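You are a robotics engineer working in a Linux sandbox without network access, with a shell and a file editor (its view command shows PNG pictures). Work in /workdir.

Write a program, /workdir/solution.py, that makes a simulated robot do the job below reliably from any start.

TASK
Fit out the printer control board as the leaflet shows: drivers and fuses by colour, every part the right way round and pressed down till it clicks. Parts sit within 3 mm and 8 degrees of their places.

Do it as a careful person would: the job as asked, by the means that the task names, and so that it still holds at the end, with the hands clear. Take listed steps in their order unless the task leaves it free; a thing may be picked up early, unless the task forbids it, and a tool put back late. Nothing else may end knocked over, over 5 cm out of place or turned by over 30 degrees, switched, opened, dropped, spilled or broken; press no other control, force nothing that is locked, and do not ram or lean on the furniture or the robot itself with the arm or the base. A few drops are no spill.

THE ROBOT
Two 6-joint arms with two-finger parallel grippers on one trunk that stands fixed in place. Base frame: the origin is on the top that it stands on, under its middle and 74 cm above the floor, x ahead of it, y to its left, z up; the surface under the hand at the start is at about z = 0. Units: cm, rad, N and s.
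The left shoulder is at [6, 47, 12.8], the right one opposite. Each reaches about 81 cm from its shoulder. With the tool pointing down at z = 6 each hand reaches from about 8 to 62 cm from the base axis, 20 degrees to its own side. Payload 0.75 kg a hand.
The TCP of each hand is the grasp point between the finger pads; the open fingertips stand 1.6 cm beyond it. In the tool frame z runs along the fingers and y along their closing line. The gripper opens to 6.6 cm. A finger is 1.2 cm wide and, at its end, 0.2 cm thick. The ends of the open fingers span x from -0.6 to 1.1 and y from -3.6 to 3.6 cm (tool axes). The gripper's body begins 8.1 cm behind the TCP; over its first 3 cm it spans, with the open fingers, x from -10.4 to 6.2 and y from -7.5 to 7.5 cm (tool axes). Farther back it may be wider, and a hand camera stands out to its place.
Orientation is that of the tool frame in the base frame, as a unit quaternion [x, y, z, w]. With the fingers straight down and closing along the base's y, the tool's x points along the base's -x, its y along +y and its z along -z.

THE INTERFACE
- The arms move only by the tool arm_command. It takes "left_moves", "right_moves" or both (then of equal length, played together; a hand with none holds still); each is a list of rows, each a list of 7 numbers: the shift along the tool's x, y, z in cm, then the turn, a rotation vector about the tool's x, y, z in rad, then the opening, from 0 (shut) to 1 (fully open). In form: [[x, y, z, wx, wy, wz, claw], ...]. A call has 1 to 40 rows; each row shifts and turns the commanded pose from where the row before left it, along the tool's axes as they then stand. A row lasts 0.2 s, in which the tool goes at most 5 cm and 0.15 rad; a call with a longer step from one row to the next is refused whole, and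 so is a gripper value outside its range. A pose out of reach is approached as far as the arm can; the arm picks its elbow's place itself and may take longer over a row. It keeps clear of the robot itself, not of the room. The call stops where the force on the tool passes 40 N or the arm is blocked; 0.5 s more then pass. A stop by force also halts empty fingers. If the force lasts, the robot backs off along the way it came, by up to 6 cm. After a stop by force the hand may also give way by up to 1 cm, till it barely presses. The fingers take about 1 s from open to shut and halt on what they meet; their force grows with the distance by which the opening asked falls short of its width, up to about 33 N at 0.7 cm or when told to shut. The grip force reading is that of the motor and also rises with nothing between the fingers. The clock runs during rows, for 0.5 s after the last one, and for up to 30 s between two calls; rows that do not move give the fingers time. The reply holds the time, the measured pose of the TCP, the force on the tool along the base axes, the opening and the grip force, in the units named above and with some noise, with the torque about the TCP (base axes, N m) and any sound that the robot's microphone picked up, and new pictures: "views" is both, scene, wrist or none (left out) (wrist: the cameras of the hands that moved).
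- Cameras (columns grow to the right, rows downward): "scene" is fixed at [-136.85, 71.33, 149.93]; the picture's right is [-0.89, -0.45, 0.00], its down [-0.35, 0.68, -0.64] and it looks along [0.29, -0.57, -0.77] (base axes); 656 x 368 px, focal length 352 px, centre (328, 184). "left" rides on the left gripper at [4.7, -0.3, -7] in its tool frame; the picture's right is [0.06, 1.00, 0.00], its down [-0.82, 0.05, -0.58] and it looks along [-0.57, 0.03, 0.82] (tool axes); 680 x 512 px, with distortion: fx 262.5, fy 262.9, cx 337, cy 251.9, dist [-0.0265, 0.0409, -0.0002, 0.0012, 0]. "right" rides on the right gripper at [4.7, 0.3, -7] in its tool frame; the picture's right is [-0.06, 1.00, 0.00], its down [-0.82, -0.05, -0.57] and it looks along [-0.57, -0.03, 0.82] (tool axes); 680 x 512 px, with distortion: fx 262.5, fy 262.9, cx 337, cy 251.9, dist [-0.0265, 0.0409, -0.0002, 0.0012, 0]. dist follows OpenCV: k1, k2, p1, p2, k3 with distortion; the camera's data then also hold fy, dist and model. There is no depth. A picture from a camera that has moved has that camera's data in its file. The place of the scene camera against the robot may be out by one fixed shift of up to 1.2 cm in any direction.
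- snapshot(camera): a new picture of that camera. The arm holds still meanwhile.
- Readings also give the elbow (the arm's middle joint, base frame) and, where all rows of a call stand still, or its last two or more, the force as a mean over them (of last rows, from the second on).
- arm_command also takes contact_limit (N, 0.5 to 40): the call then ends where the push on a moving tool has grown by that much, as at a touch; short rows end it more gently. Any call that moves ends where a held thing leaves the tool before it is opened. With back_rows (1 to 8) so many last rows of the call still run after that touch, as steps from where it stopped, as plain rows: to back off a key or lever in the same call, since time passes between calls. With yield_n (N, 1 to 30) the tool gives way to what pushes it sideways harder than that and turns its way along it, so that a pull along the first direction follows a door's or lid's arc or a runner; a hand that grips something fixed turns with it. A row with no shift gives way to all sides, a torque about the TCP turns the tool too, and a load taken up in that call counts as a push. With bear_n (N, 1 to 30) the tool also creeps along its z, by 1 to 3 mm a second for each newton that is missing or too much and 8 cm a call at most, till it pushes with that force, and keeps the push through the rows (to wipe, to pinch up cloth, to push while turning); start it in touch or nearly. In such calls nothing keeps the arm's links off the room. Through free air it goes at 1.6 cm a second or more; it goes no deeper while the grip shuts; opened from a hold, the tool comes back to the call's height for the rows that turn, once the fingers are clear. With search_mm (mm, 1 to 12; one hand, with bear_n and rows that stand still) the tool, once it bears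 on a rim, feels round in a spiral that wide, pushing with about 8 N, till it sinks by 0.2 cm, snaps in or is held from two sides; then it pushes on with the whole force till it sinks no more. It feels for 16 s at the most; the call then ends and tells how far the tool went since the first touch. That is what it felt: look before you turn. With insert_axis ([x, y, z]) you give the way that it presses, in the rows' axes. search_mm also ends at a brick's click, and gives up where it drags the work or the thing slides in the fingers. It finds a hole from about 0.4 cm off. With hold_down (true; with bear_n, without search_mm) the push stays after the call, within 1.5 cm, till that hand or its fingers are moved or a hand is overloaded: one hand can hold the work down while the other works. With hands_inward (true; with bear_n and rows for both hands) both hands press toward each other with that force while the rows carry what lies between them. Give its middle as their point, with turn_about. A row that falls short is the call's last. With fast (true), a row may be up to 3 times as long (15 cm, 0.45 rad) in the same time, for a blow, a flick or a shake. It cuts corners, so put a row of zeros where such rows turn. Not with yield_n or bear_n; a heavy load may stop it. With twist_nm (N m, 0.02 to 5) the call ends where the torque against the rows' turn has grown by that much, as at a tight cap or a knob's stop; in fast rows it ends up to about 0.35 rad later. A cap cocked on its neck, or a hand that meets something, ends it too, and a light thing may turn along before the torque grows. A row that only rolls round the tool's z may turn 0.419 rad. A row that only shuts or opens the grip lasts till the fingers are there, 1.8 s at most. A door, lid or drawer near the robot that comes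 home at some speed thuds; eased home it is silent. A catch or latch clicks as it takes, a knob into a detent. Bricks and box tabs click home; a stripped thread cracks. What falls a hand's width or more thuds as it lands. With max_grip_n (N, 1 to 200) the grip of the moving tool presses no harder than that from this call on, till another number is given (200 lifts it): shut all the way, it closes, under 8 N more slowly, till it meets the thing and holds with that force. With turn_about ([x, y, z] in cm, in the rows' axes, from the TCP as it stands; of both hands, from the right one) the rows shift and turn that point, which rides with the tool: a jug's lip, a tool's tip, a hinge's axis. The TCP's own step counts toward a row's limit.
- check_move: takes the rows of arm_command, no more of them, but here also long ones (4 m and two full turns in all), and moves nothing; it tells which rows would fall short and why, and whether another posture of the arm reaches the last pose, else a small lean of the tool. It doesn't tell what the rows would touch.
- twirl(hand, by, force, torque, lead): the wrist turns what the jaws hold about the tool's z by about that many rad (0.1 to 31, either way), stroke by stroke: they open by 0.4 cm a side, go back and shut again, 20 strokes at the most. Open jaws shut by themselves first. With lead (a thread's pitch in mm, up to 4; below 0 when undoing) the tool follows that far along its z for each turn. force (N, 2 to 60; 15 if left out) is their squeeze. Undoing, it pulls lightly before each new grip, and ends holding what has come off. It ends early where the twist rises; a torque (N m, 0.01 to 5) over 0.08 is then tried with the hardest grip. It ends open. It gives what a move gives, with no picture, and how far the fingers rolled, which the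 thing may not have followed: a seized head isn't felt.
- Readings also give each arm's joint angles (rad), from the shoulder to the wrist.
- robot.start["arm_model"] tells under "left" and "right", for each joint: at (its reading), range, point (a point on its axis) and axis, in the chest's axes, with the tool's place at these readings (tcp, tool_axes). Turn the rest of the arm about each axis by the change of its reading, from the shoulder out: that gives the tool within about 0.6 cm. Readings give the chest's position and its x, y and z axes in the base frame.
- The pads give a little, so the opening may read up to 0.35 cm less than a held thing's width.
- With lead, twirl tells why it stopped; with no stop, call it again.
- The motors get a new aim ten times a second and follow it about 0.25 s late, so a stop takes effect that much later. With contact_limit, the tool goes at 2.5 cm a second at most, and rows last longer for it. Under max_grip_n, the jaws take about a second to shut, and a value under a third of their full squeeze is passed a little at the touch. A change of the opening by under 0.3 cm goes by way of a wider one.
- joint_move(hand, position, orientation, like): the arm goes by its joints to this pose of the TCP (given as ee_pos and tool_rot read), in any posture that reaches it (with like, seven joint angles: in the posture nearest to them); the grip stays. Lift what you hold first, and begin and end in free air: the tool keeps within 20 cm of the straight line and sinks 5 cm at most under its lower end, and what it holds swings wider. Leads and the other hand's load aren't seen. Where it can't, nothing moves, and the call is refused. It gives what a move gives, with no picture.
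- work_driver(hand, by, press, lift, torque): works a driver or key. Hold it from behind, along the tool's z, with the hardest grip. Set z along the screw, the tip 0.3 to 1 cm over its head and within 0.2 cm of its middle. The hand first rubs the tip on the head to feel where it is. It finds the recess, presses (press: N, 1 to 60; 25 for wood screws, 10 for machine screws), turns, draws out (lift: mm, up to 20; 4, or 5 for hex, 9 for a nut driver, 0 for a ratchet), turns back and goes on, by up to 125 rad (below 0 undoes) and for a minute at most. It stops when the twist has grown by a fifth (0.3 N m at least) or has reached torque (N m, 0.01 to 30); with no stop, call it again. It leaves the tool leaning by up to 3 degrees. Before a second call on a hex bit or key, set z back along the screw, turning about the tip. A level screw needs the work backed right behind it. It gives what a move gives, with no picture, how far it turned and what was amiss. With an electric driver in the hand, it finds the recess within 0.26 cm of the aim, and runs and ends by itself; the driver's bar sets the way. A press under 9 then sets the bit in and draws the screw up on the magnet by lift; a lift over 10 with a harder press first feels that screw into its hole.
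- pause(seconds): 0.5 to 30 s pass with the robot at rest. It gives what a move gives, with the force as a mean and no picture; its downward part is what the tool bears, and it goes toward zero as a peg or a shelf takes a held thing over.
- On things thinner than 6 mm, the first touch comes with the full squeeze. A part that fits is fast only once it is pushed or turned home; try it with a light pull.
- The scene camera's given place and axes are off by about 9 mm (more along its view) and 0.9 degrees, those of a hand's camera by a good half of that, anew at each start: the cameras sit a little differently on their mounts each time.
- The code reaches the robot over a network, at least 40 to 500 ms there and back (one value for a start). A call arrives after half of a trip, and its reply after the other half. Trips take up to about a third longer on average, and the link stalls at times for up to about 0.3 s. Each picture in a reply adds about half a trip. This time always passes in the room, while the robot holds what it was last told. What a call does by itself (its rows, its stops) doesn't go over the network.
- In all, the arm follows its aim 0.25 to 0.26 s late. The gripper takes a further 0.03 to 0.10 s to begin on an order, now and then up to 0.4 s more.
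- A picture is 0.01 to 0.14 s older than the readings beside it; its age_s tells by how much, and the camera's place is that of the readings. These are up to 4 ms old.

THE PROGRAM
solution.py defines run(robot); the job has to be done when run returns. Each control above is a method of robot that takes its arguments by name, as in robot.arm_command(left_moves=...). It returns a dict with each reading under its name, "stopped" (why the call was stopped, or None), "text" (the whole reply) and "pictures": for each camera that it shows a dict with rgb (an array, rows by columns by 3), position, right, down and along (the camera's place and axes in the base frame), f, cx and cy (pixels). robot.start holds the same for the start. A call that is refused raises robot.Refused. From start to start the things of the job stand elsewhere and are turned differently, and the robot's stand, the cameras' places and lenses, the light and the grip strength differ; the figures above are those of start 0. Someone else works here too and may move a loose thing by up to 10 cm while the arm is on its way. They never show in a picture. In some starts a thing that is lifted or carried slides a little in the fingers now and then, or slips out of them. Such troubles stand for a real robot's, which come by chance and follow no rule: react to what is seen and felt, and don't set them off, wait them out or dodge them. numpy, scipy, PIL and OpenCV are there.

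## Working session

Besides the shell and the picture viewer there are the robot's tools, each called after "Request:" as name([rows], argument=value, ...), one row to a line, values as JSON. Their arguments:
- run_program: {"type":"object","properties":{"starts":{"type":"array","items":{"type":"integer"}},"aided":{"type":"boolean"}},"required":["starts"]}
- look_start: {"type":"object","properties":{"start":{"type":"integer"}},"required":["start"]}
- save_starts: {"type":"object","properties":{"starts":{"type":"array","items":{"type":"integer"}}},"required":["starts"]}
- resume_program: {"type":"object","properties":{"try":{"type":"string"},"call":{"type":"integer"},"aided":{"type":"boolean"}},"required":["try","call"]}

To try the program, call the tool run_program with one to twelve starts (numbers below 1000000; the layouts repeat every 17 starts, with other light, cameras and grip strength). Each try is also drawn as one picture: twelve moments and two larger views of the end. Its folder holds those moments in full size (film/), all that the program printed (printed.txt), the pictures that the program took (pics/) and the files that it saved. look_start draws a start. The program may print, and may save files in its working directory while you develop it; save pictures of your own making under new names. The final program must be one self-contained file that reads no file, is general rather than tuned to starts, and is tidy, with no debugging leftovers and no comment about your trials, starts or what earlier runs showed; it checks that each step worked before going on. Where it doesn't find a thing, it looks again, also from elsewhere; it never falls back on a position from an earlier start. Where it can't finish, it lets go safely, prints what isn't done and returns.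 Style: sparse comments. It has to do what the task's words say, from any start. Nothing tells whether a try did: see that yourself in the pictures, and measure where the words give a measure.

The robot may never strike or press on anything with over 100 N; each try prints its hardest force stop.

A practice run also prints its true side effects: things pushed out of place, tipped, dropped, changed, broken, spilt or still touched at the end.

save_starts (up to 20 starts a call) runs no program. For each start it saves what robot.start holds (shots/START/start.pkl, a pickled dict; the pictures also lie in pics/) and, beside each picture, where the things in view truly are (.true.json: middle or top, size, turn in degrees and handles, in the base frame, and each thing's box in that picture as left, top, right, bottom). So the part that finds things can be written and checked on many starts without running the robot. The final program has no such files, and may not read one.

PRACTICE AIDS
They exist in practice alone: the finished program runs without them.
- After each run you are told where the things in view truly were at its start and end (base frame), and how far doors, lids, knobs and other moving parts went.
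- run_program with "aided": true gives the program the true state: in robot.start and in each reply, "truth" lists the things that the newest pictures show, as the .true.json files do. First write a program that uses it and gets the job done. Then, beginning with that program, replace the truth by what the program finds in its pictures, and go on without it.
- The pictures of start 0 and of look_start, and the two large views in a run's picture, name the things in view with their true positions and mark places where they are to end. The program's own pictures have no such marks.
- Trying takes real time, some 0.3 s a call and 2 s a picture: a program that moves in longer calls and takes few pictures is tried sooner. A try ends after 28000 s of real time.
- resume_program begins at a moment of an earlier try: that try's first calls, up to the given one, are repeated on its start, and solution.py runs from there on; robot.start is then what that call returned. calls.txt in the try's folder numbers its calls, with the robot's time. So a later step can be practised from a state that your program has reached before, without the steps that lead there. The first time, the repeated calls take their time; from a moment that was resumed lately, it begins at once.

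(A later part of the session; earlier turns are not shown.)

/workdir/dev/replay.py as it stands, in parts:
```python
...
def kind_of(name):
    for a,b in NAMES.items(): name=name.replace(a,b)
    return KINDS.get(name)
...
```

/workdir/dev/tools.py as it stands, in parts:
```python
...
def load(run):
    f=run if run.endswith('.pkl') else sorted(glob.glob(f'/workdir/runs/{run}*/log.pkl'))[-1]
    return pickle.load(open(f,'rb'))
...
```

```bash
cd /workdir; cat src/e_board.py src/f_space.py src/g_scene.py src/h_plan.py
```

```text
from d_arm import *

# ---------------------------------------------------------------- the board, which also calibrates the arms


class Board:
    def __init__(self, arms):
        self.arms, self.place, self.sightings = arms, None, []
        self.shapes = dict(SOCKETS)

    @property
    def pose(self):
        return on_table(*self.place)

    @staticmethod
    def seek(view, middle, span, steps):
        """The place on a grid at which the coloured sockets show best, and how well."""
        small = cv2.resize(view.rgb, None, fx=0.5, fy=0.5, interpolation=cv2.INTER_AREA)
        x, y, yaw = (g.ravel() for g in np.meshgrid(*np.linspace(middle - span, middle + span, steps).T))
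        score, maps = 0, {}
        for shape in SOCKETS.values():
            colour, (px, py, _) = shape.colours[-1], shape.boxes[-1].mean(0)
            if colour != "mirror":
                if colour not in maps:
                    spots = likeness(small, colour) * view.clear[::2, ::2]
                    maps[colour] = np.pad(np.sqrt(smooth(spots, 52 / (view.camera[2, 3] - 2))), 1)
                points = np.c_[x + px * np.cos(yaw) - py * np.sin(yaw), y + px * np.sin(yaw) + py * np.cos(yaw), 0 * x + 1.9]
                pixels = np.rint(view.project(carry(inv(view.camera), points)) / 2 + 0.75).astype(int)
                u, v = np.clip(pixels, 0, np.add(small.shape[1::-1], 1)).T
                score = score + maps[colour][v, u]
        best = score.argmax()
        return score[best], np.array([x[best], y[best], yaw[best]])

    def sight(self, view, place, reaches, slack):
        """Fits the board in one picture, starting from a place, and keeps the result if it is sound."""
        T = inv(view.camera) @ on_table(*place)
        prior = np.diag((slack * np.array([1, 1, 1, 0.06, 0.06, 0.06])) ** -2)
        shapes = [*self.shapes.values(), *CHIPS]
        for reach in reaches:
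            T, agreeing = pull_in(view, shapes, T, prior, reach)
        if agreeing < 6:
            return None
        T, H, _ = refine([view], shapes, view.camera @ T, prior, on_table(*place), rounds=12)
        T, axes = inv(view.camera) @ T, np.kron(np.eye(2), view.camera[:3, :3])
        doubt = inv(axes.T @ H @ axes + 0.01 * prior) + np.diag([0.05] * 3 + [0.002] * 3) ** 2
        self.sightings.append((view.arm, view.joints, T, inv(np.linalg.cholesky(doubt))))
        return T

    def calibrate(self, rounds=3):
        """Finds the board's place and both arms' errors from all sightings; tells how many of them fit."""
        count = len(SPREAD)
        for _ in range(rounds):
            misses, J = np.zeros((len(self.sightings), 6)), np.zeros((len(self.sightings), 6, 3 + 2 * count))
            for k, (arm, joints, T, root) in enumerate(self.sightings):
                def miss(x):
                    return root @ gap(T, inv(arm.camera(joints, x[3:])) @ on_table(*x[:3]))

                own = np.r_[0:3, 3 + count * self.arms.index(arm) + np.arange(count)]
                misses[k], J[k][:, own] = miss(np.r_[self.place, arm.errors]), slopes_of(miss, np.r_[self.place, arm.errors])
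            prior = block_diag(1e-3 * np.eye(3), *(arm.certainty for arm in self.arms))
            pull = prior @ np.concatenate([np.zeros(3), *(arm.errors - arm.guess for arm in self.arms)])
            weight = np.ones(len(J))
            for _ in range(12):
                weighted = J * weight[:, None, None]
                step = -np.linalg.solve(np.einsum("kij,kil->jl", weighted, J) + prior,
                                        np.einsum("kij,ki->j", weighted, misses) + pull)
                weight = 1 / (1 + ((misses + J @ step) ** 2).sum(1) / 25)
            self.place = self.place + step[:3]
            for arm, change in zip(self.arms, step[3:].reshape(2, -1)):
                arm.errors = arm.errors + change
        self.weight = weight
        return min(sum(w > 0.35 for w, sighting in zip(weight, self.sightings) if sighting[0] is arm) for arm in self.arms)

    def locate(self, views):
        found = [self.seek(view, np.array([28, -5, -90 * DEG]), np.array([13, 14, 40 * DEG]), 48) for view in views]
        self.place = np.median([place for _, place in sorted(found, key=lambda f: -f[0])[:3]], 0)

    def measure(self, views):
        for rough in (True, False):
            self.sightings = []
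            for view in views:
                if rough:
                    score, place = self.seek(view, self.place, np.array([4.5, 4.5, 11 * DEG]), 34)
                    if score > 2:
                        self.sight(view, place, (30, 15, 6), 1.0)
                else:
                    self.sight(view, self.place, (10, 5), 0.3)
            fitting = self.calibrate()
            for view in views:
                view.camera = view.arm.camera(view.joints)
        return fitting
from e_board import *

# ---------------------------------------------------------------- free space and ways through it

# Balls (x, y, z, radius) that cover the gripper's rail, camera, bracket and wrist.
BODY = np.array([(x, y, -9.2, 0.8) for x in (-2.1, 1.4) for y in np.linspace(-7.3, 7.3, 9)]
                + [(x, y, z, 0.8) for x, z in ((3.5, -9), (5, -8.5), (5.7, -9.6)) for y in (-0.9, 0.9)]
                + [(x, y, z, 1.2) for x, z in ((-5, -10.3), (-7.3, -10.5), (-9.4, -11), (-10.7, -13), (-11, -15.5))
                   for y in (-2.6, 0, 2.6)]
                + [(0, y, -11.5, 2.2) for y in (-6, 6)] + [(0, 0, z, 5.2) for z in (-15, -19, -23)])


@functools.lru_cache
def hand_balls(width):
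    rings = np.vstack([finger(width, side, (0, 0.4, 0.9, 1.5, 2.2, 3, 4, 5.2, 6.8)) for side in (-1, 1)])
    points = np.vstack([rings.reshape(-1, 3), ((rings[:, :2] + rings[:, 2:]) / 2).reshape(-1, 3)])
    return np.vstack([np.c_[points, -0.05 * points[:, 2]], BODY])


class Space:
    """Obstacles as boxes, each a frame with its least and most corner."""

    def __init__(self, boxes):
        self.axes = np.array([T[:3, :3] for T, _, _ in boxes])
        self.middles = np.array([carry(T, np.add(lo, hi) / 2) for T, lo, hi in boxes])
        self.halves = np.array([np.subtract(hi, lo) / 2 for _, lo, hi in boxes])

    def distances(self, points, which=slice(None)):
        beyond = abs((points - self.middles[which, None]) @ self.axes[which]) - self.halves[which, None]
        return norm(np.maximum(beyond, 0), axis=2) + np.minimum(beyond.max(2), 0)

    def room(self, T, balls, enough=3.0):
        """How far balls that ride with a frame stay from the nearest obstacle."""
        points = carry(T, balls[:, :3])
        extent = (abs(self.axes) @ self.halves[..., None])[..., 0] + enough
        near = (abs(points - self.middles[:, None]) < extent[:, None] + balls[:, 3:]).all(2)
        boxes, used = near.any(1), near.any(0)
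        return (self.distances(points[used], boxes) - balls[used, 3]).min(initial=enough)


def lifted(arm, joints, height, righting):
    """Joint readings that bring a hand up to a height, upright by a share, and in as far as it must come."""
    hand = arm.hand(joints)
    inward = (np.array([24, 22 * arm.sign, 0]) - hand[:3, 3]) * (1, 1, 0)
    for pull in 0.35 * righting + np.arange(0, 0.6, 0.03):
        shift = pull * inward + max(height - hand[2, 3], 0) * Z
        found = arm.reach(nudge(hand, np.r_[shift, righting * np.cross(Z, hand[:3, 2])]))
        if found is not None and abs(found - joints).max() < 2:
            return found
    return joints - 0.02 * max(height - hand[2, 3], 0) * np.eye(6)[1]


def route(arm, goal, space, opening):
    """The lowest way to the goal that keeps the hand and its load well clear."""
    balls = np.vstack([hand_balls(arm.width), hand_balls(opening), np.c_[arm.load, np.zeros(len(arm.load))]])
    ends = [arm.hand(joints) for joints in (arm.joints, goal)]
    rooms, tips = np.array([space.room(end, balls) for end in ends]), np.array(ends)[:, :3, 3]
    best = (-np.inf, [])
    for height, righting in ((0, 0), (5, 0), (8, 0), (11, 0), (10, 0.4), (14, 0.7), (19, 1)):
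        path = arm.sweep([arm.joints, *(lifted(arm, joints, height, righting) for joints in (arm.joints, goal)), goal])
        hands = [arm.hand(q) for a, b in zip([arm.joints] + path, path) for q in ((a + b) / 2, b)]
        spare = min(space.room(hand, balls) - min(2, *(rooms - 0.3 + 0.2 * norm(tips - hand[:3, 3], axis=1)))
                    for hand in hands)
        best = max(best, (spare, path), key=lambda option: option[0])
        if spare >= 0:
            break
    return best[1]
from f_space import *

# ---------------------------------------------------------------- recognising a part

SUPPORTS = np.array([0, 0.65, PCB, PCB + 0.7])
UPS = sorted((np.array(up) / norm(up) for up in itertools.product((0, 1, -1), repeat=3) if any(up)), key=np.count_nonzero)


def surprise(squares):
    return np.log1p(np.minimum(squares, 3000) / 120)


class Patch(View):
    """The piece of a picture round a point, at a resolution of so many pixels per cm at most."""

    def __init__(self, view, kind, point, radius, resolution, twins):
        spot = carry(inv(view.camera), point)
        pixels = view.focal[0] / max(spot[2], 1)
        scale, half = min(1, resolution / pixels), int(min(radius * pixels * norm(view.rays(view.project(spot))), 250))
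        corner = view.project(spot).astype(int) - half
        rgb, clear = (view.patch(image, *corner, *corner + 2 * half) for image in (view.rgb, view.clear))
        self.width = self.height = max(int(2 * half * scale), 1)
        scale = self.width / (2 * half)
        self.rgb = cv2.resize(rgb, (self.width,) * 2, interpolation=cv2.INTER_AREA)
        self.clear = cv2.resize(clear, (self.width,) * 2, interpolation=cv2.INTER_AREA)
        self.focal, self.centre = view.focal * scale, (view.centre - corner + 0.5) * scale - 0.5
        self.camera, self.blur = view.camera, max(view.blur * scale, 0.55)
        for points in twins:
            if carry(inv(view.camera), points)[:, 2].min() > 2:
                self.blank(self.clear, carry(inv(view.camera), points), 1)
        own = likeness(self.rgb, kind.colour)
        turns = np.arange(0, 2 * np.pi, 0.15)
        rim = tuple(((0.5 + 0.47 * np.array([np.sin(turns), np.cos(turns)])) * self.width).astype(int))
        ground = np.vstack([MAT, smooth(self.rgb, 0.8)[rim][(self.clear[rim] > 0) & (own[rim] < 0.5)]]) + 1
        lengths, products = (ground ** 2).sum(1), self.rgb @ ground.T
        light = np.clip(products / lengths, 0.65, 1.08)
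        self.strange = surprise((self.rgb ** 2).sum(2) + (light * (light * lengths - 2 * products)).min(2))
        self.gains = {colour: self.clear * (self.strange - 0.3 - surprise(
            ((self.rgb - nearest_shade(self.rgb, COLOURS[colour])) ** 2).sum(2))) for colour in set(kind.shape.colours)}
        self.gains["mirror"] = 0 * self.strange
        self.foreign = 1 - np.clip(np.max([self.gains[colour] for colour in kind.telling], 0) / 1.5, 0, 1)

    def scores(self, shape, T, places):
        """How well a shape's colours fit, turned as in T, with its middle at each of some places."""
        T = inv(self.camera) @ T
        middle, pixels = self.project(carry(T, shape.middle)), self.project(carry(T, shape.corners))
        window = np.r_[pixels.min(0), pixels.max(0) + 2].astype(int)
        groups, total = shape.group[shape.draw(self, T, window, 2)], 0 * self.strange
        for colour, gain in self.gains.items():
            mask = np.array([0] + [c == colour != "mirror" for c in shape.colours], np.float32)[groups]
            if mask.sum() > 12:
                mask = cv2.resize(mask, None, fx=0.5, fy=0.5, interpolation=cv2.INTER_AREA)
                total = total + cv2.filter2D(gain, -1, mask, anchor=np.rint(middle - window[:2]).astype(int).tolist(),
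                                             borderType=cv2.BORDER_CONSTANT)
        return map_coordinates(total, self.project(carry(inv(self.camera), places)).T[::-1], order=1) * self.worth(T)

    def worth(self, T):
        """The area that a pixel stands for."""
        return T[2, 3] ** 3 / norm(T[:3, 3]) / self.focal.prod()


def merit(match):
    """How much better a drawn part explains its pixels than the ground round it does, and its area."""
    (x0, y0, x1, y1), near, view = match.window, match.pixels, match.view
    cover = match.cover[near][:, 1:]
    allowed = nearest_shade(match.paints[None], [COLOURS[colour] for colour in match.shape.colours])[0]
    miss = surprise(((match.residual + cover @ (match.paints - allowed)) ** 2).sum(1))
    share = np.minimum(3 * cover @ [0.3 if colour == "mirror" else 1 for colour in match.shape.colours], 1)
    return np.array([share @ (view.strange[y0:y1, x0:x1][near] - miss), cover.sum()]) * view.worth(match.T)


def resting(shape, T):
    """The pose flat on the nearest support that T stands for, or None if T is clearly tilted."""
    up = max(UPS[:6], key=lambda up: T[2, :3] @ up)
    if T[2, :3] @ up < np.cos(8 * DEG):
        return None
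    R = rot(np.cross(T[:3, :3] @ up, Z)) @ T[:3, :3]
    T = frame(carry(T, shape.middle) - R @ shape.middle, R)
    drops = np.array([0, 0.6, 0.78, PCB]) - carry(T, shape.corners)[:, 2].min()
    return raised(T, min(drops, key=abs) * (abs(drops).min() < 0.25))


def recognise(views, kind, point, twins, close, hints=()):
    """The pose near a point in which a part explains some pictures best: pose, score and score per area."""
    shape, span = kind.shape, 1.3
    radius = norm(shape.size) / 2 + span
    patches = [Patch(view, kind, point, radius, 11, twins) for view in views]
    steps = np.arange(-span, span, 0.12)
    grid = np.array(list(itertools.product(point[0] + steps, point[1] + steps, SUPPORTS)))
    options = []
    for up, yaw in itertools.product(UPS if close else UPS[:6], np.arange(0, 360, 20) * DEG):
        if len(kind.turns) == 1 or (*up[:2], yaw < 3) > (0, 0, False):
            R = rot(yaw * Z) @ rot(np.arccos(up[2]) * X) @ rot(np.arctan2(*up[:2]) * Z)
            places = grid - ((shape.vertices - shape.middle) @ R[2]).min() * Z
            scores = sum(patch.scores(shape, frame(point - R @ shape.middle, R), places) for patch in patches)
            options.append((scores.max() * (1 if abs(up).max() == 1 else 0.93),
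                            frame(places[scores.argmax()] - R @ shape.middle, R)))
    starts = list(hints)
    for _, T in sorted(options, key=lambda option: -option[0]):
        if len(starts) < (8 if close else 4) and all(norm(gap(T, other)[3:]) > 0.6 for other in starts):
            starts.append(T)

    def fitted(T, doubt, **options):
        prior = inv(doubt_about(carry(T, shape.middle), T, np.eye(3), *doubt))
        T, _, matches = refine(patches, [shape], T, prior, slack=0.08 if close else 0.15, **options)
        score, area = sum(map(merit, matches), np.zeros(2))
        return SimpleNamespace(kind=kind, pose=T, score=score / len(views), fit=score / (area + 0.5))

    def worth(found):
        return found.score * (0.94 if resting(shape, found.pose) is None else 1)

    found = sorted((fitted(T, (0.4, 0.3), rounds=7) for T in starts), key=worth)
    if close:
        patches = [Patch(view, kind, carry(found[-1].pose, shape.middle), radius, 40, twins) for view in views]
        starts = [each.pose for each in found[-3:] if worth(each) > 0.8 * worth(found[-1])]
        starts += [found[-1].pose @ frame(R=rot(np.pi * Z))]
        found = sorted((fitted(T, (0.4, 0.3)) for T in starts), key=worth)
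    flat = resting(shape, found[-1].pose)
    best = found[-1] if flat is None else fitted(flat, ((0.4, 0.4, 0.06), (0.008, 0.008, 0.2)))
    best.others = found  # DEV
    return best


# ---------------------------------------------------------------- the table from above

CELL = 0.25
GRID = np.dstack(np.meshgrid(np.arange(-6, 64, CELL), np.arange(-58, 42, CELL)))


def cell_of(points):
    return (points[..., :2] - GRID[0, 0]) / CELL


def tinted(rgb, red, blue, dark, light):
    tint = np.log((rgb[..., ::2] + 1) / (rgb[..., 1:2] + 1))
    return (abs(tint - (red, blue)) < 0.065).all(2) & (dark < rgb[..., 1]) & (rgb[..., 1] < light)


class Chart:
    """Pictures laid over each other on a level plane, the nearer ones counting more."""

    def __init__(self, views, height):
        self.layers = []
        for view in views:
            points = carry(inv(view.camera), np.dstack([GRID, np.full(GRID.shape[:2], height)]))
            pixels = view.project(points).astype(np.float32)
            weight = cv2.remap(view.clear, pixels, None, cv2.INTER_NEAREST) * (points[..., 2] > 1)
            self.layers.append((cv2.remap(smooth(view.rgb, 0.7), pixels, None, cv2.INTER_LINEAR),
                                (weight * (view.camera[2, 3] / norm(points, axis=2)) ** 4).astype(np.float32)))
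        self.weight = sum(weight for _, weight in self.layers)

    def share(self, test, *values):
        return sum(test(rgb, *values) * weight for rgb, weight in self.layers) / (self.weight + 0.01)

    def holders(self):
        """The poses of the grey trays that show in full, by their number."""
        grey = (smooth(self.share(tinted, -0.02, 0.11, 30, 140), 1) > 0.45).astype(np.uint8)
        found = {}
        for contour in cv2.findContours(grey, cv2.RETR_EXTERNAL, cv2.CHAIN_APPROX_NONE)[0]:
            middle, size, angle = cv2.minAreaRect(contour)
            if abs(min(size) * CELL - 10.8) < 1.5 and abs(max(size) * CELL - 15.6) < 1.5:
                def misses(x):
                    local = (GRID[0, 0] + contour[:, 0] * CELL - x[:2]) @ rot(x[2] * Z)[:2, :2]
                    return (abs(local) - x[3:] / 2).max(1)

                yaw = ((angle + 90 * (size[0] > size[1])) % 180 - 180) * DEG
                x = least_squares(misses, [*GRID[0, 0] + np.multiply(middle, CELL), yaw, 10.8, 15.6], loss="cauchy", f_scale=0.15).x
                found[int(x[4] - x[3] < 4.8)] = on_table(*x[:3])
        return found

    def spots(self, colour, allowed):
        """The middles of small patches of a colour, the clearest first."""
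        share = self.share(likeness, colour)
        strength = smooth(share, 0.5 / CELL) - 1.6 * smooth(share, 1.5 / CELL)
        peaks = (strength == grow(strength, 4)) & (strength > 0.025) & allowed
        return [np.r_[spot, 1.3] for spot in GRID[peaks][np.argsort(-strength[peaks])]]


def best_views(views, point, count):
    """The nearest pictures that show what lies round a point."""
    def shows(view):
        points = carry(inv(view.camera), point + 1.4 * (CORNERS - 0.5))
        return points[:, 2].min() > 3 and map_coordinates(view.clear, view.project(points).T[::-1], order=0).all()

    return sorted(filter(shows, views), key=lambda view: norm(view.camera[:3, 3] - point))[:count]
from g_scene import *

# ---------------------------------------------------------------- choosing a grasp

TIP_CORNERS = np.array([(-0.485, 0, 0), (0.485, 0, 0)])


@functools.lru_cache
def grasps(kind):
    """Ways to hold a part, in families of one width and direction: (width, hands in the part's frame, costs)."""
    shape, families = kind.shape, []
    for axis in (0, 1):
        across, width = 1 - axis, float(shape.size[axis])
        outer = shape.boxes[shape.boxes[:, 1, axis] > shape.hi[axis] - 0.05]
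        face = np.zeros((3600, 3))
        face[:, [across, 2]] = (np.indices((60, 60)).reshape(2, -1).T + 0.5) / 60
        face = (shape.lo + face * shape.size) * (1 - np.eye(3)[axis])
        inside = (outer[:, None, 0] < face) & (face < outer[:, None, 1])
        face = face[inside[..., [across, 2]].all(2).any(0)]
        for sign, tilt in itertools.product((1, -1), np.arange(-180, 180, 7.5) * DEG):
            closing = sign * np.eye(3)[axis]
            along = rot(tilt * closing) @ -Z
            R = np.c_[np.cross(closing, along), closing, along]
            x, _, z = (face @ R).T
            tips = np.array([(x.mean() + side, 0, z.min() + depth) for side in (0, -0.25, 0.25, -0.5, 0.5)
                             for depth in (0.2, 0.27, 0.34, 0.42, 0.5, 0.6, 0.7, 0.8, 0.9, 1.05, 1.2, 1.5)])
            back, aside = tips[:, 2:] - z, x - tips[:, :1]
            touch = (back > 0) & (aside > -0.485 - 0.36 * back) & (aside < 0.485 + 0.2 * back)
            area = touch.sum(1) * shape.size[across] * shape.size[2] / 3600
            off_axis = abs(touch @ face[:, across]) / (touch.sum(1) + 1)
            costs = 1 / np.sqrt(np.minimum(area, 1.2) + 1e-3) + 1.5 * off_axis + 0.15 * back.max(1)
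            costs += 2 * np.maximum(back.min(1) - 0.25, 0) + 0.3 * abs(tips[:, 0] - x.mean())
            order = [k for k in np.argsort(costs) if area[k] > 0.03]
            if order:
                families.append((width, np.array([frame(R @ tips[k], R) for k in order]), costs[order]))
    return families


def strain(arm, hand, usual):
    """A cost for a slanted hand and for joints near their ends; infinite out of reach."""
    slant = np.arccos(np.clip(-hand[2, 2], -1, 1)) / DEG
    joints = arm.reach(hand, 0.04) if slant < 62 else None
    if joints is None or arm.reach(raised(hand, 3), 0.02) is None:
        return np.inf
    return (slant / usual) ** 2 + 0.5 * np.exp(-abs(joints[:, None] - LIMITS) / 0.2).sum()


def squeeze(space, hand, width, plays):
    """A cost for how tight it is where the open hand comes straight down, and the opening that suits best."""
    options = []
    for play in plays:
        balls, room = hand_balls(width + 2 * play), 0.4
        for height in (0, 0.5, 1.2, 2.4):
            room = min(room, space.room(raised(hand, height), balls, 0.4))
            if room < 0.03:
                break
        else:
            options.append((0.1 / (room + 0.05) + 0.12 / play, width + 2 * play))
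            if room > 0.39:
                break
    return min(options, default=(np.inf, width))


def plan_move(arms, kind, start, goals, space, below=np.inf, penalty=lambda arm, grasp: 0):
    """The cheapest arm and grasp that take a part from its pose to one of the goals, or None."""
    options = []
    for (width, hands, costs), arm in itertools.product(grasps(kind), arms):
        first = strain(arm, start @ hands[0], 50) + penalty(arm, hands[0])
        for goal in goals if first < below else ():
            both = first + strain(arm, goal @ hands[0], 35)
            if both < below:
                tips = np.c_[np.vstack([TIP_CORNERS + side * width / 2 * Y for side in (-1, 1)]), np.ones(4)]
                low = np.minimum(*((end[2] @ hands @ tips.T).min(1) for end in (start, goal)))
                options += [(both + cost, arm, width, hand, goal) for hand, cost in zip(hands[low > 0.03], costs[low > 0.03])]
    best = None
    for cost, arm, width, hand, goal in sorted(options, key=lambda option: option[0]):
        if cost + 0.9 >= below:
            break
        taking, wide = squeeze(space, start @ hand, width, (0.55, 0.35, 0.2))
        if cost + taking + 0.45 < below:
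            leaving, loose = squeeze(space, goal @ hand, width, (0.4, 0.2))
            if cost + taking + leaving < below:
                below = cost + taking + leaving
                best = SimpleNamespace(cost=below, arm=arm, grasp=hand, width=width, wide=wide, loose=loose, goal=goal)
    return best
```

```bash
cd /workdir; cat dev/hooks.py dev/x0.py dev/x3.py dev/x4.py dev/build.py
```

```text
import pickle, time, traceback
np.set_printoptions(precision=2, suppress=True, linewidth=200)
LOG = []


def note(tag, **data):
    LOG[-1].setdefault("notes", []).append((tag, data))


def pack(reply):
    e = dict(reply)
    e["pictures"] = {k: dict(v, rgb=cv2.imencode('.jpg', np.asarray(v['rgb'])[..., ::-1], [1, 96, cv2.IMWRITE_JPEG_SAMPLING_FACTOR, cv2.IMWRITE_JPEG_SAMPLING_FACTOR_444])[1]) for k, v in reply.get("pictures", {}).items()}
    return e


class Recorder:
    def __init__(self, robot):
        self.robot, self.start, self.Refused = robot, robot.start, robot.Refused
        LOG.append(dict(pack(robot.start), call="start", args={}))

    def __getattr__(self, name):
        def call(**args):
            t = time.time()
            reply = getattr(self.robot, name)(**args)
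            LOG.append(dict(pack(reply), call=name, args=args, real=time.time() - t))
            return reply
        return call


def recorded(job):
    def run(robot):
        t, c = time.time(), time.process_time()
        try:
            job(Recorder(robot))
        except Exception:
            print(traceback.format_exc()[-900:])
        finally:
            pickle.dump(LOG, open("log.pkl", "wb"))
            print("calls", len(LOG), "pics", sum(len(e["pictures"]) for e in LOG), "real %.0f cpu %.0f" % (time.time() - t, time.process_time() - c))
    return run
from f_space import *
from hooks import *
cv2.setNumThreads(1)
FIXED = [(np.eye(4), (-50, -99, -5), (99, 99, 0)), (np.eye(4), (-9, -6.5, 0), (4.5, 6.5, 40)),
         (np.eye(4), (-8, 39, 0), (13, 55, 18)), (np.eye(4), (-8, -55, 0), (13, -39, 18))]
SURVEY = {"left": [(37, 28), (37, 17), (37, 6), (17, 6), (17, 17), (19, 26)],
          "right": [(37, -42), (37, -31), (37, -20), (37, -9), (16, -9), (14, -20), (16, -29), (24, -41)]}
TRUTH = {}
def truth():
    for e in LOG:
        for t in e.get('truth', []):
            key = t['name'] if t['name'] != 'heat sink' else 'heat sink %d %d' % tuple(np.round(t['centre'][:2]))
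            TRUTH[key] = t
    return TRUTH
def space(skip=None):
    boxes = list(FIXED)
    for k, t in TRUTH.items():
        if k == skip or 'size' not in t: continue
        s = np.array(t['size']) / 2; T = frame(t['centre'], rot(t['yaw'] * DEG * Z))
        if 'leaflet' in k: boxes.append((T @ frame((0, -s[1], -s[2]), rot(-27 * DEG * X)), (-21, 0, 0), (21, 10, 30)))
        else: boxes.append((T, -s, s) if t['tilt'] < 10 else (T, [-s.max()] * 3, [s.max()] * 3))
    if board.place is not None: boxes.append((board.pose, (-11, -7, 0), (11, 7, 2.6)))
    return Space(boxes)
def go(arm, q, opening=OPEN, look=True):
    if arm.follow(route(arm, q, space(), opening), opening, rest=1, views='wrist' if look else 'none'): print('STOP', arm.reply['stopped'])
    if look:
        note('view', side=arm.side, joints=arm.joints); return arm.view()
def park(arm): return arm.reach(frame((27, 36 * arm.sign, 20), facing(-arm.sign * 60 * DEG)))
def aimed(point, R, spot): return frame(point - R @ spot, R)
def startup(robot):
    global board, arms
    arms = [Arm(robot, s) for s in ('left', 'right')]; board = Board(arms); views = []
    for a in arms: a.jump(park(a))
    for a in arms:
        vs = [go(a, a.reach(frame((x, y, 15.5), facing(-a.sign * 90 * DEG)))) for x, y in SURVEY[a.side]]
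        a.learn_camera(vs); vs = [v for v, (x, y) in zip(vs, SURVEY[a.side]) if abs(y) < 21]
        board.locate(vs)
        for yaw, lean, roll in ((-90, -25, 0), (-10, 0, -15), (-160, -10, 15)):
            R = rot(roll * a.sign * DEG * X * 0) @ facing(yaw * a.sign * DEG, lean * DEG) @ rot(roll * a.sign * DEG * -X)
            q = a.reach(aimed(board.pose[:3, 3] + (0, 3 * a.sign, 2), R, np.array([2.5, 0, 8])))
            if q is None: print('no', a.side, yaw, lean, roll)
            else: vs.append(go(a, q))
        views += vs; go(a, park(a), look=False)
    k = board.measure(views); print('board', board.place * [1, 1, 57.3], k, board.weight.round(1))
    note('calib', place=board.place, arms={a.side: dict(errors=a.errors, gain=a.gain, blur=a.blur, mount=a.mount) for a in arms})
    truth()
import sys
NAMES={'motor driver':'driver','wide terminal plug':'wide plug','narrow terminal plug':'narrow plug','radio module':'radio','memory stick':'stick','memory card':'card'}
def kind_of(name):
    for a,b in NAMES.items(): name=name.replace(a,b)
    return KINDS.get(name)
RESTS=[np.eye(3),rot(np.pi*X),rot(np.pi/2*X),rot(-np.pi/2*X),rot(np.pi/2*Y),rot(-np.pi/2*Y)]
PARTS=[]
def space(skip=None):
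    boxes = list(FIXED)
    for k, t in TRUTH.items():
        if 'size' not in t or kind_of(t['name']): continue
        s = np.array(t['size']) / 2; T = frame(t['centre'], rot(t['yaw'] * DEG * Z))
        if 'leaflet' in k: boxes.append((T @ frame((0, -s[1], -s[2]), rot(-27 * DEG * X)), (-21, 0, 0), (21, 10, 30)))
        elif k in ('driver holder','fuse holder'): boxes += [(raised(T,-s[2]),*b) for b in HOLDERS[k[0]=='f'].boxes]
        else: boxes.append((T, -s, s))
    if board.place is not None:
        boxes += [(board.pose,*b) for b in [((-11,-7,0),(11,7,.7)),((-10,-6.2,0),(10,6.2,PCB))]+[b for s in [*SOCKETS.values(),CAPACITORS] for b in s.boxes]]
    boxes += [(p.pose,p.kind.shape.lo,p.kind.shape.hi) for p in PARTS if p is not skip and not p.held]
    return Space(boxes)
def seat_of(name):
    if name.startswith('sink'): return frame((DRIVER_X[name[5:]],3.4,PCB+.76))
    return frame((*SOCKETS[name].middle[:2],PCB))
def snap(arm):
    arm.follow([],rest=1,views='wrist'); note('view',side=arm.side,joints=arm.joints); return arm.view()
def track(view,kind,T,doubt,reach):
    fg=1-likeness(view.rgb,kind.colour) if kind.colour!='black' else None
    t=T; f=slide(view,kind.shape,T,reach) if reach else None
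    if f: t=nudge(T,np.r_[f[0]/view.focal*carry(T,kind.shape.middle)[2],0,0,0,0])
    for s in(1,0): t,H=refine(view,[kind.shape],t,inv(doubt),T,soften=s,foreign=fg)
    return t,(f[2] if f else 0)
def tr(name,near):
    c=[t for t in LOG[-1].get('truth',[]) if kind_of(t['name']) is name]
    if not c: return None
    t=min(c,key=lambda t:norm(t['centre']-near)); return t['centre'],t['yaw'],t['tilt'],t['foot_top_z']
def extra(arm): return {k:v for k,v in arm.reply.items() if not k.startswith(('left','right','chest','text','truth','pictures','time')) and v}
def mm(g): return (g*[10,10,10,57,57,57]).round(1)
def job(robot):
    startup(robot)
    for k,t in TRUTH.items():
        kind=kind_of(t['name'])
        if kind:
            R=rot(t['yaw']*DEG*Z)@(rot(np.pi/2*Y) if t['tilt']>60 else np.eye(3)); PARTS.append(SimpleNamespace(kind=kind,t=t,held=False,done=False,pose=frame(t['centre']-R@kind.shape.middle,R)))
    import os; n=int(os.getcwd().split('start')[-1]); last=None
    for name in TODO[n]:
        kind=KINDS['heat sink' if name.startswith('sink') else name]; shape=kind.shape
        c=[p for p in PARTS if p.kind is kind and not p.done]
        if not c: print(name,'not in truth'); continue
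        part=max(c,key=lambda p:p.pose[1,3]); t=part.t; c=np.array(t['centre']); print('==',name,t['centre'],t['tilt'])
        arm=arms[int(c[1]<-2)]
        def use(arm):
            nonlocal last
            if last is not None and last is not arm: go(last,park(last),look=False)
            last=arm
        use(arm)
        for again in range(2):
            for yaw,d in itertools.product((-70,-20,-120),(2.5,4)):
                T=aimed(c,facing(yaw*arm.sign*DEG),np.array([.5,0,d+shape.size[2]/2-.7])); q=arm.reach(T)
                if q is not None and space().room(T,hand_balls(OPEN))>.7: break
            v=go(arm,q); cam=arm.camera(v.joints)
            u=[u for u in LOG[-1]['truth'] if u['name']==t['name']]
            if u: t=min(u,key=lambda u:norm(u['centre']-c))
            if norm(t['centre']-c)<1: break
            c=np.array(t['centre']); print('moved',c)
        if t['tilt']<5: Rs=[rot(t['yaw']*DEG*Z)]
        elif t['tilt']>80: Rs=[rot((t['yaw']+a)*DEG*Z)@R for a in(0,90,180,270) for R in RESTS if abs(R[2,2]-np.cos(t['tilt']*DEG))<.3]
        else: Rs=[rot(t['tilt']*DEG*rot(a*Z)@X)@rot(t['yaw']*DEG*Z) for a in np.arange(0,6.2,.4)]
        T=max([inv(cam)@frame(c-R@shape.middle,R) for R in Rs],key=lambda T:(slide(v,shape,T,22)or(0,0,0))[2])
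        T,f=track(v,kind,T,doubt_about(T[:3,3],T,cam[:3,:3].T,(.5,.5,.1),(.05,.05,.1)),22); part.pose=cam@T; note('fit',kind=kind.name,T=T)
        seat=seat_of(name)
        sunk=t['foot_top_z'][0]>.55 and abs(carry(inv(board.pose),c)[:2]/(10.5,6.7)).max()<1
        plan=plan_move(arms,kind,part.pose,[board.pose@seat@u for u in kind.turns],space(part),penalty=lambda a,g:9*(sunk and (g[2,2]>-.99 or name=='radio' and abs(g[0,1])>.5)))
        if plan is None: print('no plan'); continue
        arm=plan.arm; use(arm); G=plan.grasp.copy()
        if 'driver' in name: G[2,3]=max(G[2,3],.68)
        print(arm.side,'cost %.1f'%plan.cost,'tip',G[:3,3],'dir',G[:3,2],'w',plan.width,'at',carry(inv(board.pose),part.pose[:3,3]))
        v=go(arm,arm.reach(raised(part.pose@G,2.2)),plan.wide); cam=arm.camera(v.joints); T=inv(cam)@part.pose
        T,f=track(v,kind,T,doubt_about(T[:3,3],T,cam[:3,:3].T,(.15,.15,.05),(.005,.005,.03)),8 if name!='card' else 0); part.pose=cam@T; note('fit',kind=kind.name,T=T)
        u=tr(kind,c)
        if u and norm(u[0]-c)>1: print('moved',u); continue
        tgt=part.pose@G
        if sunk and name in('radio','pink driver'):
            tgt[2,3]=PCB-.05 if n!=5 else part.pose[2,3]+1.05
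            if n==5: plan.width=1.28
        m=arm.settle(tgt,.06)
        arm.follow([],0,rest=1,free=False); held=inv(arm.hand())@part.pose; print('grip miss %.2f'%m,arm.width,mm(gap(arm.hand(),tgt)),arm.force)
        ideal=inv(G); held=nudge(ideal,gap(held,ideal)*(1,0,1,0,1,0)); part.held=True; arm.load=carry(held,shape.corners)
        if sunk:
            h0=arm.hand(); out=[]
            for k in range(1,14):
                st=arm.follow([arm.reach(raised(h0,.25*k))],free=False); dz=arm.hand()[2,3]-h0[2,3]
                out.append('%.1f/%.0f/%.2f'%(dz*10,arm.force[2],arm.width))
                if st or dz>1: break
            print('pull',*out,st); arm.jump(arm.reach(raised(h0,2.5))); v=snap(arm)
        else:
            arm.follow(arm.line(raised(arm.hand(),2.5)),rest=1,views='wrist'); note('view',side=arm.side,joints=arm.joints); v=arm.view()
        L=inv(arm.lens()); note('held',kind=kind.name,T=L@held)
        print('inhand',arm.width,tr(kind,arm.hand()[:3,3]))
        if arm.width<plan.width-.4: print('lost'); part.done=True; part.held=False; continue
        turn=inv(board.pose)@plan.goal
        q=arm.reach(raised(plan.goal,kind.depth+1.6)@inv(held))
        arm.follow(route(arm,q,space(),0)+arm.line(raised(plan.goal,kind.depth+.6)@inv(held),arm.hand(q)),rest=1,views='wrist'); note('view',side=arm.side,joints=arm.joints); v=arm.view(); note('held',kind=kind.name,T=L@held)
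        v.blank(v.clear,carry(L@held,shape.corners),3); cam=arm.camera(v.joints); T=inv(cam)@board.pose
        T,H=refine(v,[*board.shapes.values(),*CHIPS],T,inv(doubt_about(L[:3,3],T,np.eye(3),.15,.006)),T); goal=cam@T@turn; note('board',T=T)
        def state(tag): print(tag,mm(gap(arm.hand()@held,goal)),arm.force,arm.width,arm.reply.get('heard'),arm.reply['stopped'])
        def to(h,off=0): return frame(arm.hand()[:3,3]+goal[:3,3]+h*Z+off-(arm.hand()@held)[:3,3],arm.hand()[:3,:3])
        state('hover')
        off=np.array([.25,.2,0])*(name in('relay','wide plug','red driver'))
        arm.follow(arm.line(to(kind.depth-.3,off),stride=.4),rest=1,free=False); state('down')
        t0=arm.reply['time_s']
        arm.follow([],rest=3,free=False,bear_n=18,search_mm=5,insert_axis=(-arm.hand()[2,:3]).tolist()); state('search'); print(arm.reply['time_s']-t0,arm.reply['text'].split('chest axes')[1].split(']]')[1].strip()[:300])
        try: arm.jump(arm.joints); state('jump')
        except robot.Refused as e: print('refused',e)
        arm.follow([],plan.loose,rest=1,free=False); state('open')
        arm.follow(arm.line(raised(arm.hand(),3)),rest=1,views='wrist'); note('view',side=arm.side,joints=arm.joints); print('end',tr(kind,goal[:3,3]),carry(goal,shape.middle))
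        part.held=False; part.done=True; part.pose=plan.goal; arm.load=np.zeros((0,3)); board.shapes.pop(name,None)
TODO={1:['pink driver','wide plug'],5:['blue fuse','relay','radio'],2:['blue fuse','red driver','red fuse'],12:['radio','red driver']}
run = recorded(job)
def bare(robot,side):
    class S: start=dict(robot.start,pictures={side:dict(position=[0,0,0],right=[1,0,0],down=[0,1,0],along=[0,0,1])})
    a=Arm(S,side); a.robot=robot; a.aim=a.joints+a.friction(a.joints)[0]+a.friction(a.joints)[1]*(0,1,1,0,0,0); a.opening=0; return a
K=np.array([70,330,300,75,75,20.])
def job(robot):
    side='left' if robot.start['left_width']<5 else 'right'; arm=bare(robot,side); w=arm.width; h0=arm.hand()
    name={.41:'blue fuse',1.91:'relay',1.48:'radio module',1.44:'pink motor driver',.38:'blue fuse'}; name=name[min(name,key=lambda k:abs(k-w))]
    print(name,h0[:3,3],h0[:3,0],h0[:3,1])
    def drag(F,amp,n,d):
        d=np.array(d,float); p=h0[:3,3]+d*((arm.hand()[:3,3]-h0[:3,3])@d)
        q=arm.reach(frame(p,h0[:3,:3])); tau=arm.jacobian()[:3].T@(F*d)*.01; m,h=arm.friction(q); way=np.sign(np.linalg.solve(arm.jacobian(),np.r_[d,0,0,0]))
        base=m+tau/K+way*h*.7; rows=[]
        for a in [0]+[amp,-amp]*n+[0]:
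            aim=arm.reach(frame(p,rot(a*DEG*Z)@h0[:3,:3]))+base; s=inv(arm.tool(arm.aim))@arm.tool(aim); arm.aim=aim
            c=int(max(norm(s[:3,3])/4.9,norm(rotvec(s))/.149))+1; t=rotvec(s)/c
            rows+=[[*map(float,rot(-k*t)@s[:3,3]/c),*map(float,t),0.] for k in range(c)]
        arm.read(robot.arm_command(**{side+'_moves':rows},views='wrist'))
        t=[(t['centre'],t['yaw'],t['tilt'],t['foot_top_z']) for t in arm.reply.get('truth',[]) if t['name']==name]
        print(F,amp,len(rows),(gap(arm.hand(),h0)*[10,10,10,57,57,57]).round(0),arm.force.round(0),arm.width,*t,arm.reply['stopped'] or '')
        if arm.reply['stopped']: arm.aim=arm.joints+m
    arm.follow([],3.2,rest=1,free=False); arm.jump(arm.reach(raised(h0,3.5)))
    h0=nudge(h0,np.r_[0,0,.1,0,0,np.pi/2]); arm.jump(arm.reach(raised(h0,3.5))); arm.settle(h0,.15); arm.follow([],0,rest=1,free=False); print(arm.width); h0=arm.hand()
    for F,amp in ((12,4),(18,4),(18,8),(24,4),(24,8),(28,4),(32,4)):
        drag(F,amp,5,(-1,0,0))
        if norm(arm.hand()[:3,3]-h0[:3,3])>1.5: break
run=recorded(job)
import sys,glob,re
mods=sorted(glob.glob('/workdir/src/[a-z]_*.py'))
names=[m.split('/')[-1][:-3] for m in mods]
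out=[]
for f in mods+sys.argv[1:]:
    s=open(f).read()
    s=re.sub(r'^from (%s|hooks) import \*\n+'%'|'.join(names),'',s,flags=re.M)
    if len(sys.argv)==1: s=re.sub(r'^.*# DEV\n','',s,flags=re.M)
    out.append(s.rstrip('\n'))
open('/workdir/solution.py','w').write('\n\n\n'.join(out)+'\n')
compile(open('/workdir/solution.py').read(),'s','exec')
```

```bash
cd /workdir; cat dev/replay.py dev/t_close.py dev/ed.py dev/x5.py; ls runs data; cat dev/mont.py; cat py
```

```text
from calib import *
from d_arm import *
class Fake:
    def __init__(s,start): s.start=start
def dec(e): return dict(e,pictures={k:dict(p,rgb=img(e,k)) for k,p in e['pictures'].items()})
def arm_views(L,side,tags=('survey',)):
    es=[dec(e) for e in L if e['side']==side and e['tag'] in tags]
    a=Arm(Fake(es[0]),side); vs=[]
    for e in es: a.read(e); v=a.view(); v.e=e; vs.append(v)
    a.learn_camera(vs); return a,vs
def notes(e,tag): return [d for t,d in e.get('notes',[]) if t==tag]
class Run:
    def __init__(s,f):
        s.L=L=load(f); s.arms={k:Arm(Fake(L[0]),k) for k in('left','right')}
        c=[d for e in L for d in notes(e,'calib')][-1]; s.place=c['place']; s.B=on_table(*s.place)
        for k,a in s.arms.items(): a.__dict__.update(c['arms'][k])
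    def view(s,i):
        e=dec(s.L[i]); a=s.arms[[k for k in e['pictures'] if k!='scene'][0]]; a.read(e); v=a.view(); v.cam=a.camera(v.joints); v.e=e; v.i=i; return v
    def tagged(s,tag): return [(i,d) for i,e in enumerate(s.L) for d in notes(e,tag)]
def crop(v,p,r=48,size=190,gam=.75):
    x,y=v.project(carry(inv(v.cam),np.array(p,float))).astype(int)
    return cv2.resize(np.clip(255*(v.patch(v.rgb,x-r,y-r,x+r,y+r)/215)**gam,0,255).astype(np.uint8),(size,size),interpolation=cv2.INTER_CUBIC)
def fitpic(v,shape,T,r=55,scale=2,gain=1.3,more=()):
    x,y=v.project(carry(T,shape.middle)); x=np.clip(x,r,680-r); y=np.clip(y,r,512-r)
    im=np.clip(v.patch(v.rgb,int(x-r),int(y-r),int(x+r),int(y+r))*gain,0,255).astype(np.uint8); im=cv2.resize(im,None,fx=scale,fy=scale,interpolation=cv2.INTER_CUBIC)
    win=(int(x-r),int(y-r),int(x-r)+2*r,int(y-r)+2*r); im=im[:2*r*scale,:2*r*scale]
    for s,t in [(shape,T),*more]:
        g=s.group[s.draw(v,t,win,scale)][:im.shape[0],:im.shape[1]]; e=(g!=np.roll(g,1,0))|(g!=np.roll(g,1,1)); im[e]=(im[e]*.4+np.array([255,0,255])*.6).astype(np.uint8)
    return im
NAMES={'motor driver':'driver','wide terminal plug':'wide plug','narrow terminal plug':'narrow plug','radio module':'radio','memory stick':'stick','memory card':'card'}
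def kind_of(name):
    for a,b in NAMES.items(): name=name.replace(a,b)
    return KINDS.get(name)
def survey(n):
    L=load(glob.glob('/workdir/data/00[56]_start%d.pkl'%n)[0]); c=load('/workdir/data/survey_calib.pkl')[n]; vs=[]; arms=[]
    for side in('left','right'):
        es=[dec(e) for e in L if e['side']==side and e['tag']=='survey']; a=Arm(Fake(es[0]),side); a.__dict__.update(c['arms'][side]); arms.append(a)
        for e in es: a.read(e); v=a.view(); v.cam=v.camera; vs.append(v)
    return arms,vs,c['place'],load('/workdir/data/layouts.pkl')[n%17]
from replay import *
from g_scene import *
import time
def twins(kind,B): return [carry(B,s.boxes[-1][0]+CORNERS*(s.boxes[-1][1]-s.boxes[-1][0])) for s in SOCKETS.values() if s.colours[-1]==kind.colour]
def tilt(T): return np.arccos(T[2,2].clip(-1,1))/DEG
def angle(kind,A,B): return min(norm(gap(A@u,B)[3:]) for u in kind.turns)/DEG
def rival(f): return max([o.score for o in f.others if angle(f.kind,o.pose,f.pose)>25]+[0])/max(o.score for o in f.others)
if __name__=='__main__':
  ims=[]; rng=np.random.default_rng(0)
  for n in sys.argv[1].split(','):
    R=Run('data/011_start%s.pkl'%n); G={}
    for i,d in R.tagged('part'): G.setdefault(d['name'],(d['truth'],[]))[1].append(i)
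    for name,(t,ii) in G.items():
        kind=kind_of(t['name'])
        if not kind or len(ii)<2: continue
        vs=[R.view(i) for i in ii]; s=''; t0=time.process_time(); P=[]
        for a,b in list(zip(vs,vs[2:]+vs[:2]))[:4]:
            u=min([u for u in a.e['truth'] if u['name']==t['name']]+[t],key=lambda u:norm(np.subtract(u['centre'],t['centre']))+(u is t)*12)
            c=np.array(u['centre'])
            f=recognise([a,b],kind,c+rng.uniform(-.4,.4,3)+(.3,0,0),twins(kind,R.B),True); P.append(f.pose)
            s+=' |%s t%d a%d fit%.1f riv%.2f'%(((carry(f.pose,kind.shape.middle)-c)*10).round().astype(int),tilt(f.pose),angle(kind,f.pose,P[0]),f.fit,rival(f))
        ims.append(fitpic(a,kind.shape,inv(a.camera)@f.pose,45))
        print(kind.name,u['tilt'],s,'%.1fs'%((time.process_time()-t0)/len(P)),flush=True)
  mont(ims,'tmp/m%s.png'%n,7)
import re
def sub(f,a,b,n=1):
    s=open(f).read(); assert a in s,(f,a); open(f,'w').write(s.replace(a,b) if n==0 else s.replace(a,b,n))
def job(robot):
    import os; n=int(os.getcwd().split('start')[-1]); rng=np.random.default_rng(n)
    arms=[Arm(robot,s) for s in('left','right')]
    for a in arms: a.jump(park(a))
    a=arms[n%2]; W=np.array([0,0,0,1,1,1.]); B=np.array([0,22,6,0,0,0.])
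    styles={'one':[30+B,30+B,0*B],'three':[30+B,30+B,20+0*B,10+0*B,0*B],'small':[16+B,16+B,0*B],'slow':[24+B,24+B]+[k+0*B for k in(12,9,6,3,0)],
      'dith':[(k+B*.4*np.sign(k)) for k in(24,-20,16,-12,9,-6,3,0)],'dith2':[(k+B*.4*np.sign(k)) for k in np.repeat((14,-11,8,-6,4,-2,0),2)],
      'wrist':[22*W,22*W,0*W],'wrist1':[30*W,0*W],'wdith':[k*W for k in(24,-18,12,-8,4,0)]}
    for p in range(2):
        q=None
        while q is None: q=a.reach(frame((rng.uniform(20,32),a.sign*rng.uniform(-4,14),7),facing(-a.sign*rng.uniform(0,2.5),rng.uniform(-.4,.1))),.1)
        a.jump(q); q=a.aim
        for name,st in styles.items():
            for k in range(7):
                d=np.array([1,1,1,1,-1,1]); t=q+rng.uniform(-.003,.003,6)*(W if name[0]=='w' else 1); rows=[]
                for o in st:
                    aim=t-d*o/1000; s=inv(a.tool(a.aim))@a.tool(aim); rows.append([*map(float,s[:3,3]),*map(float,rotvec(s)),1.]); a.aim=aim
                a.read(robot.arm_command(**{a.side+'_moves':rows+[[0]*6+[1.]]})); note('lag',name=name,p=p,lag=a.aim-a.joints,J=a.jacobian())
            a.read(robot.pause(seconds=1)); note('later',name=name,p=p,lag=a.aim-a.joints)
run=recorded(job)
data:
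004_start0.pkl
005_start0.pkl
005_start1.pkl
005_start2.pkl
005_start3.pkl
005_start4.pkl
005_start5.pkl
006_start10.pkl
006_start11.pkl
006_start12.pkl
006_start13.pkl
006_start14.pkl
006_start15.pkl
006_start16.pkl
006_start17.pkl
006_start6.pkl
006_start7.pkl
006_start8.pkl
006_start9.pkl
007_start8.pkl
009_start1.pkl
009_start5.pkl
010_start2.pkl
010_start7.pkl
011_start12.pkl
011_start3.pkl
011_start6.pkl
012_start0.pkl
012_start12.pkl
012_start2.pkl
012_start4.pkl
013_start1.pkl
013_start12.pkl
013_start2.pkl
013_start5.pkl
014_start5.pkl
015_start5.pkl
016_start12.pkl
017_start1.pkl
ba0.pkl
ba2.pkl
boardpar.pkl
layouts.pkl
mounts.pkl
obs0.pkl
obs1.pkl
survey_calib.pkl
tables.pkl
track0.pkl
track1.pkl

runs:
003_start0
004_start0
005_start0
005_start1
005_start2
005_start3
005_start4
005_start5
006_start10
006_start11
006_start12
006_start13
006_start14
006_start15
006_start16
006_start17
006_start6
006_start7
006_start8
006_start9
007_start8
009_start1
009_start5
010_start2
010_start7
011_start12
011_start3
011_start6
012_start0
012_start12
012_start2
012_start4
013_start1
013_start12
013_start2
013_start5
014_start5
015_start5
016_start12
017_start0
017_start1
017_start2
018_start5
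019_start2
020_start5
import sys
from PIL import Image
def mont(files,out,cols=2,scale=1.0,rot=True):
    ims=[Image.open(f).convert('RGB') if isinstance(f,str) else Image.fromarray(f) for f in files]
    if rot: ims=[i.rotate(180) for i in ims]
    ims=[i.resize((int(i.width*scale),int(i.height*scale)),Image.LANCZOS) for i in ims]
    w=max(i.width for i in ims);h=max(i.height for i in ims)
    W=Image.new('RGB',(w*cols,h*((len(ims)+cols-1)//cols)))
    for k,i in enumerate(ims): W.paste(i,((k%cols)*w,(k//cols)*h))
    W.save(out)
if __name__=='__main__':
    mont(sys.argv[4:],sys.argv[1],int(sys.argv[2]),float(sys.argv[3]))
#!/bin/bash
export OPENBLAS_NUM_THREADS=1 PYTHONDONTWRITEBYTECODE=1 PYTHONPATH=/workdir/dev:/workdir/src:$PYTHONPATH
exec python "$@"
```

View /workdir/start0/pics/000_right.png

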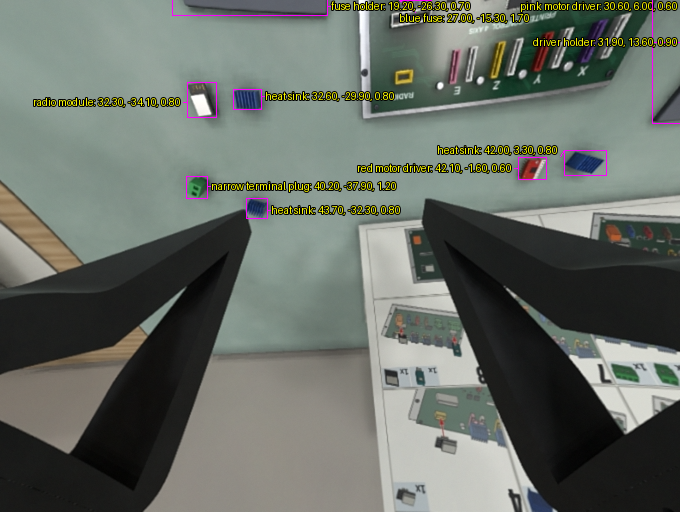

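View /workdir/tmp/m12.png

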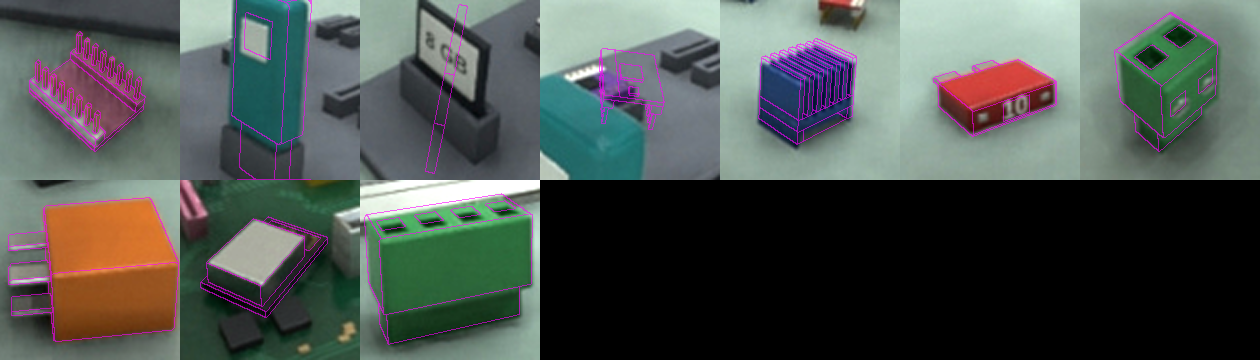

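```bash
cd /workdir; cat > tmp/lay.py <<'E'
from replay import *
Ls=load('data/layouts.pkl'); C=load('data/survey_calib.pkl')
print(type(Ls),type(Ls[0])); 
l=Ls[0]; l=list(l.values()) if isinstance(l,dict) else l
print(l[0])
for n in range(17):
    l=Ls[n]; l=list(l.values()) if isinstance(l,dict) else l
    s=''
    for t in l:
        k=kind_of(t['name'])
        if k and (t['tilt']>3 and not('fuse' in k.name and abs(t['tilt']-90)<3) or t['foot_top_z'][0]>.1 and k.name not in('card','stick')): s+=' %s t%d z%.1f;'%(k.name,t['tilt'],t['foot_top_z'][0])
    print(n,sum(bool(kind_of(t['name'])) for t in l),s)
E
./py tmp/lay.py
```

```text
<class 'dict'> <class 'list'>
{'name': 'purple motor driver', 'centre': [31.4, 22.4, 0.6], 'size': [1.6, 2.0, 1.1], 'yaw': 54.0, 'tilt': 0, 'foot_top_z': [0.0, 1.1], 'box': [427, 91, 454, 119]}
0 17  pink driver t180 z0.0; blue fuse t0 z0.7; red fuse t90 z0.6; brown fuse t108 z0.0;
1 17  purple driver t0 z0.6; red driver t28 z-0.1; yellow driver t0 z0.6; narrow plug t90 z0.0; relay t90 z0.0; pink driver t0 z0.8;
2 17  pink driver t0 z0.6; brown fuse t90 z0.6; blue fuse t0 z0.7;
3 16  red driver t0 z0.6; yellow driver t31 z-0.1; wide plug t14 z-0.1; narrow plug t90 z0.0;
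4 17  pink driver t0 z0.6;
5 17  purple driver t0 z0.6; blue fuse t0 z0.7; relay t1 z0.7; radio t1 z0.7;
6 17  purple driver t0 z0.6; yellow driver t0 z0.6; pink driver t23 z0.0; radio t42 z-0.6;
7 17  purple driver t0 z0.6; red driver t34 z-0.1; blue fuse t0 z0.7; pink driver t0 z0.6;
8 17  brown fuse t0 z0.7;
9 17  purple driver t0 z0.6; red driver t0 z0.6;
10 17  yellow driver t0 z0.6; pink driver t0 z0.6; blue fuse t107 z0.6;
11 17  purple driver t0 z0.6; pink driver t0 z0.6; wide plug t90 z0.0; brown fuse t1 z0.6;
12 17  purple driver t0 z0.6; yellow driver t27 z-0.1; pink driver t180 z0.0; radio t1 z0.8; relay t90 z0.0;
13 17  radio t4 z0.5;
14 17  yellow driver t1 z0.7; brown fuse t90 z0.6; pink driver t180 z0.0; purple driver t0 z0.6;
15 17  purple driver t0 z0.6; brown fuse t0 z0.7; red fuse t90 z0.6; blue fuse t0 z0.7;
16 17  red driver t0 z0.6; yellow driver t34 z-0.1; blue fuse t76 z-0.2; narrow plug t0 z0.6; relay t2 z0.6;
```

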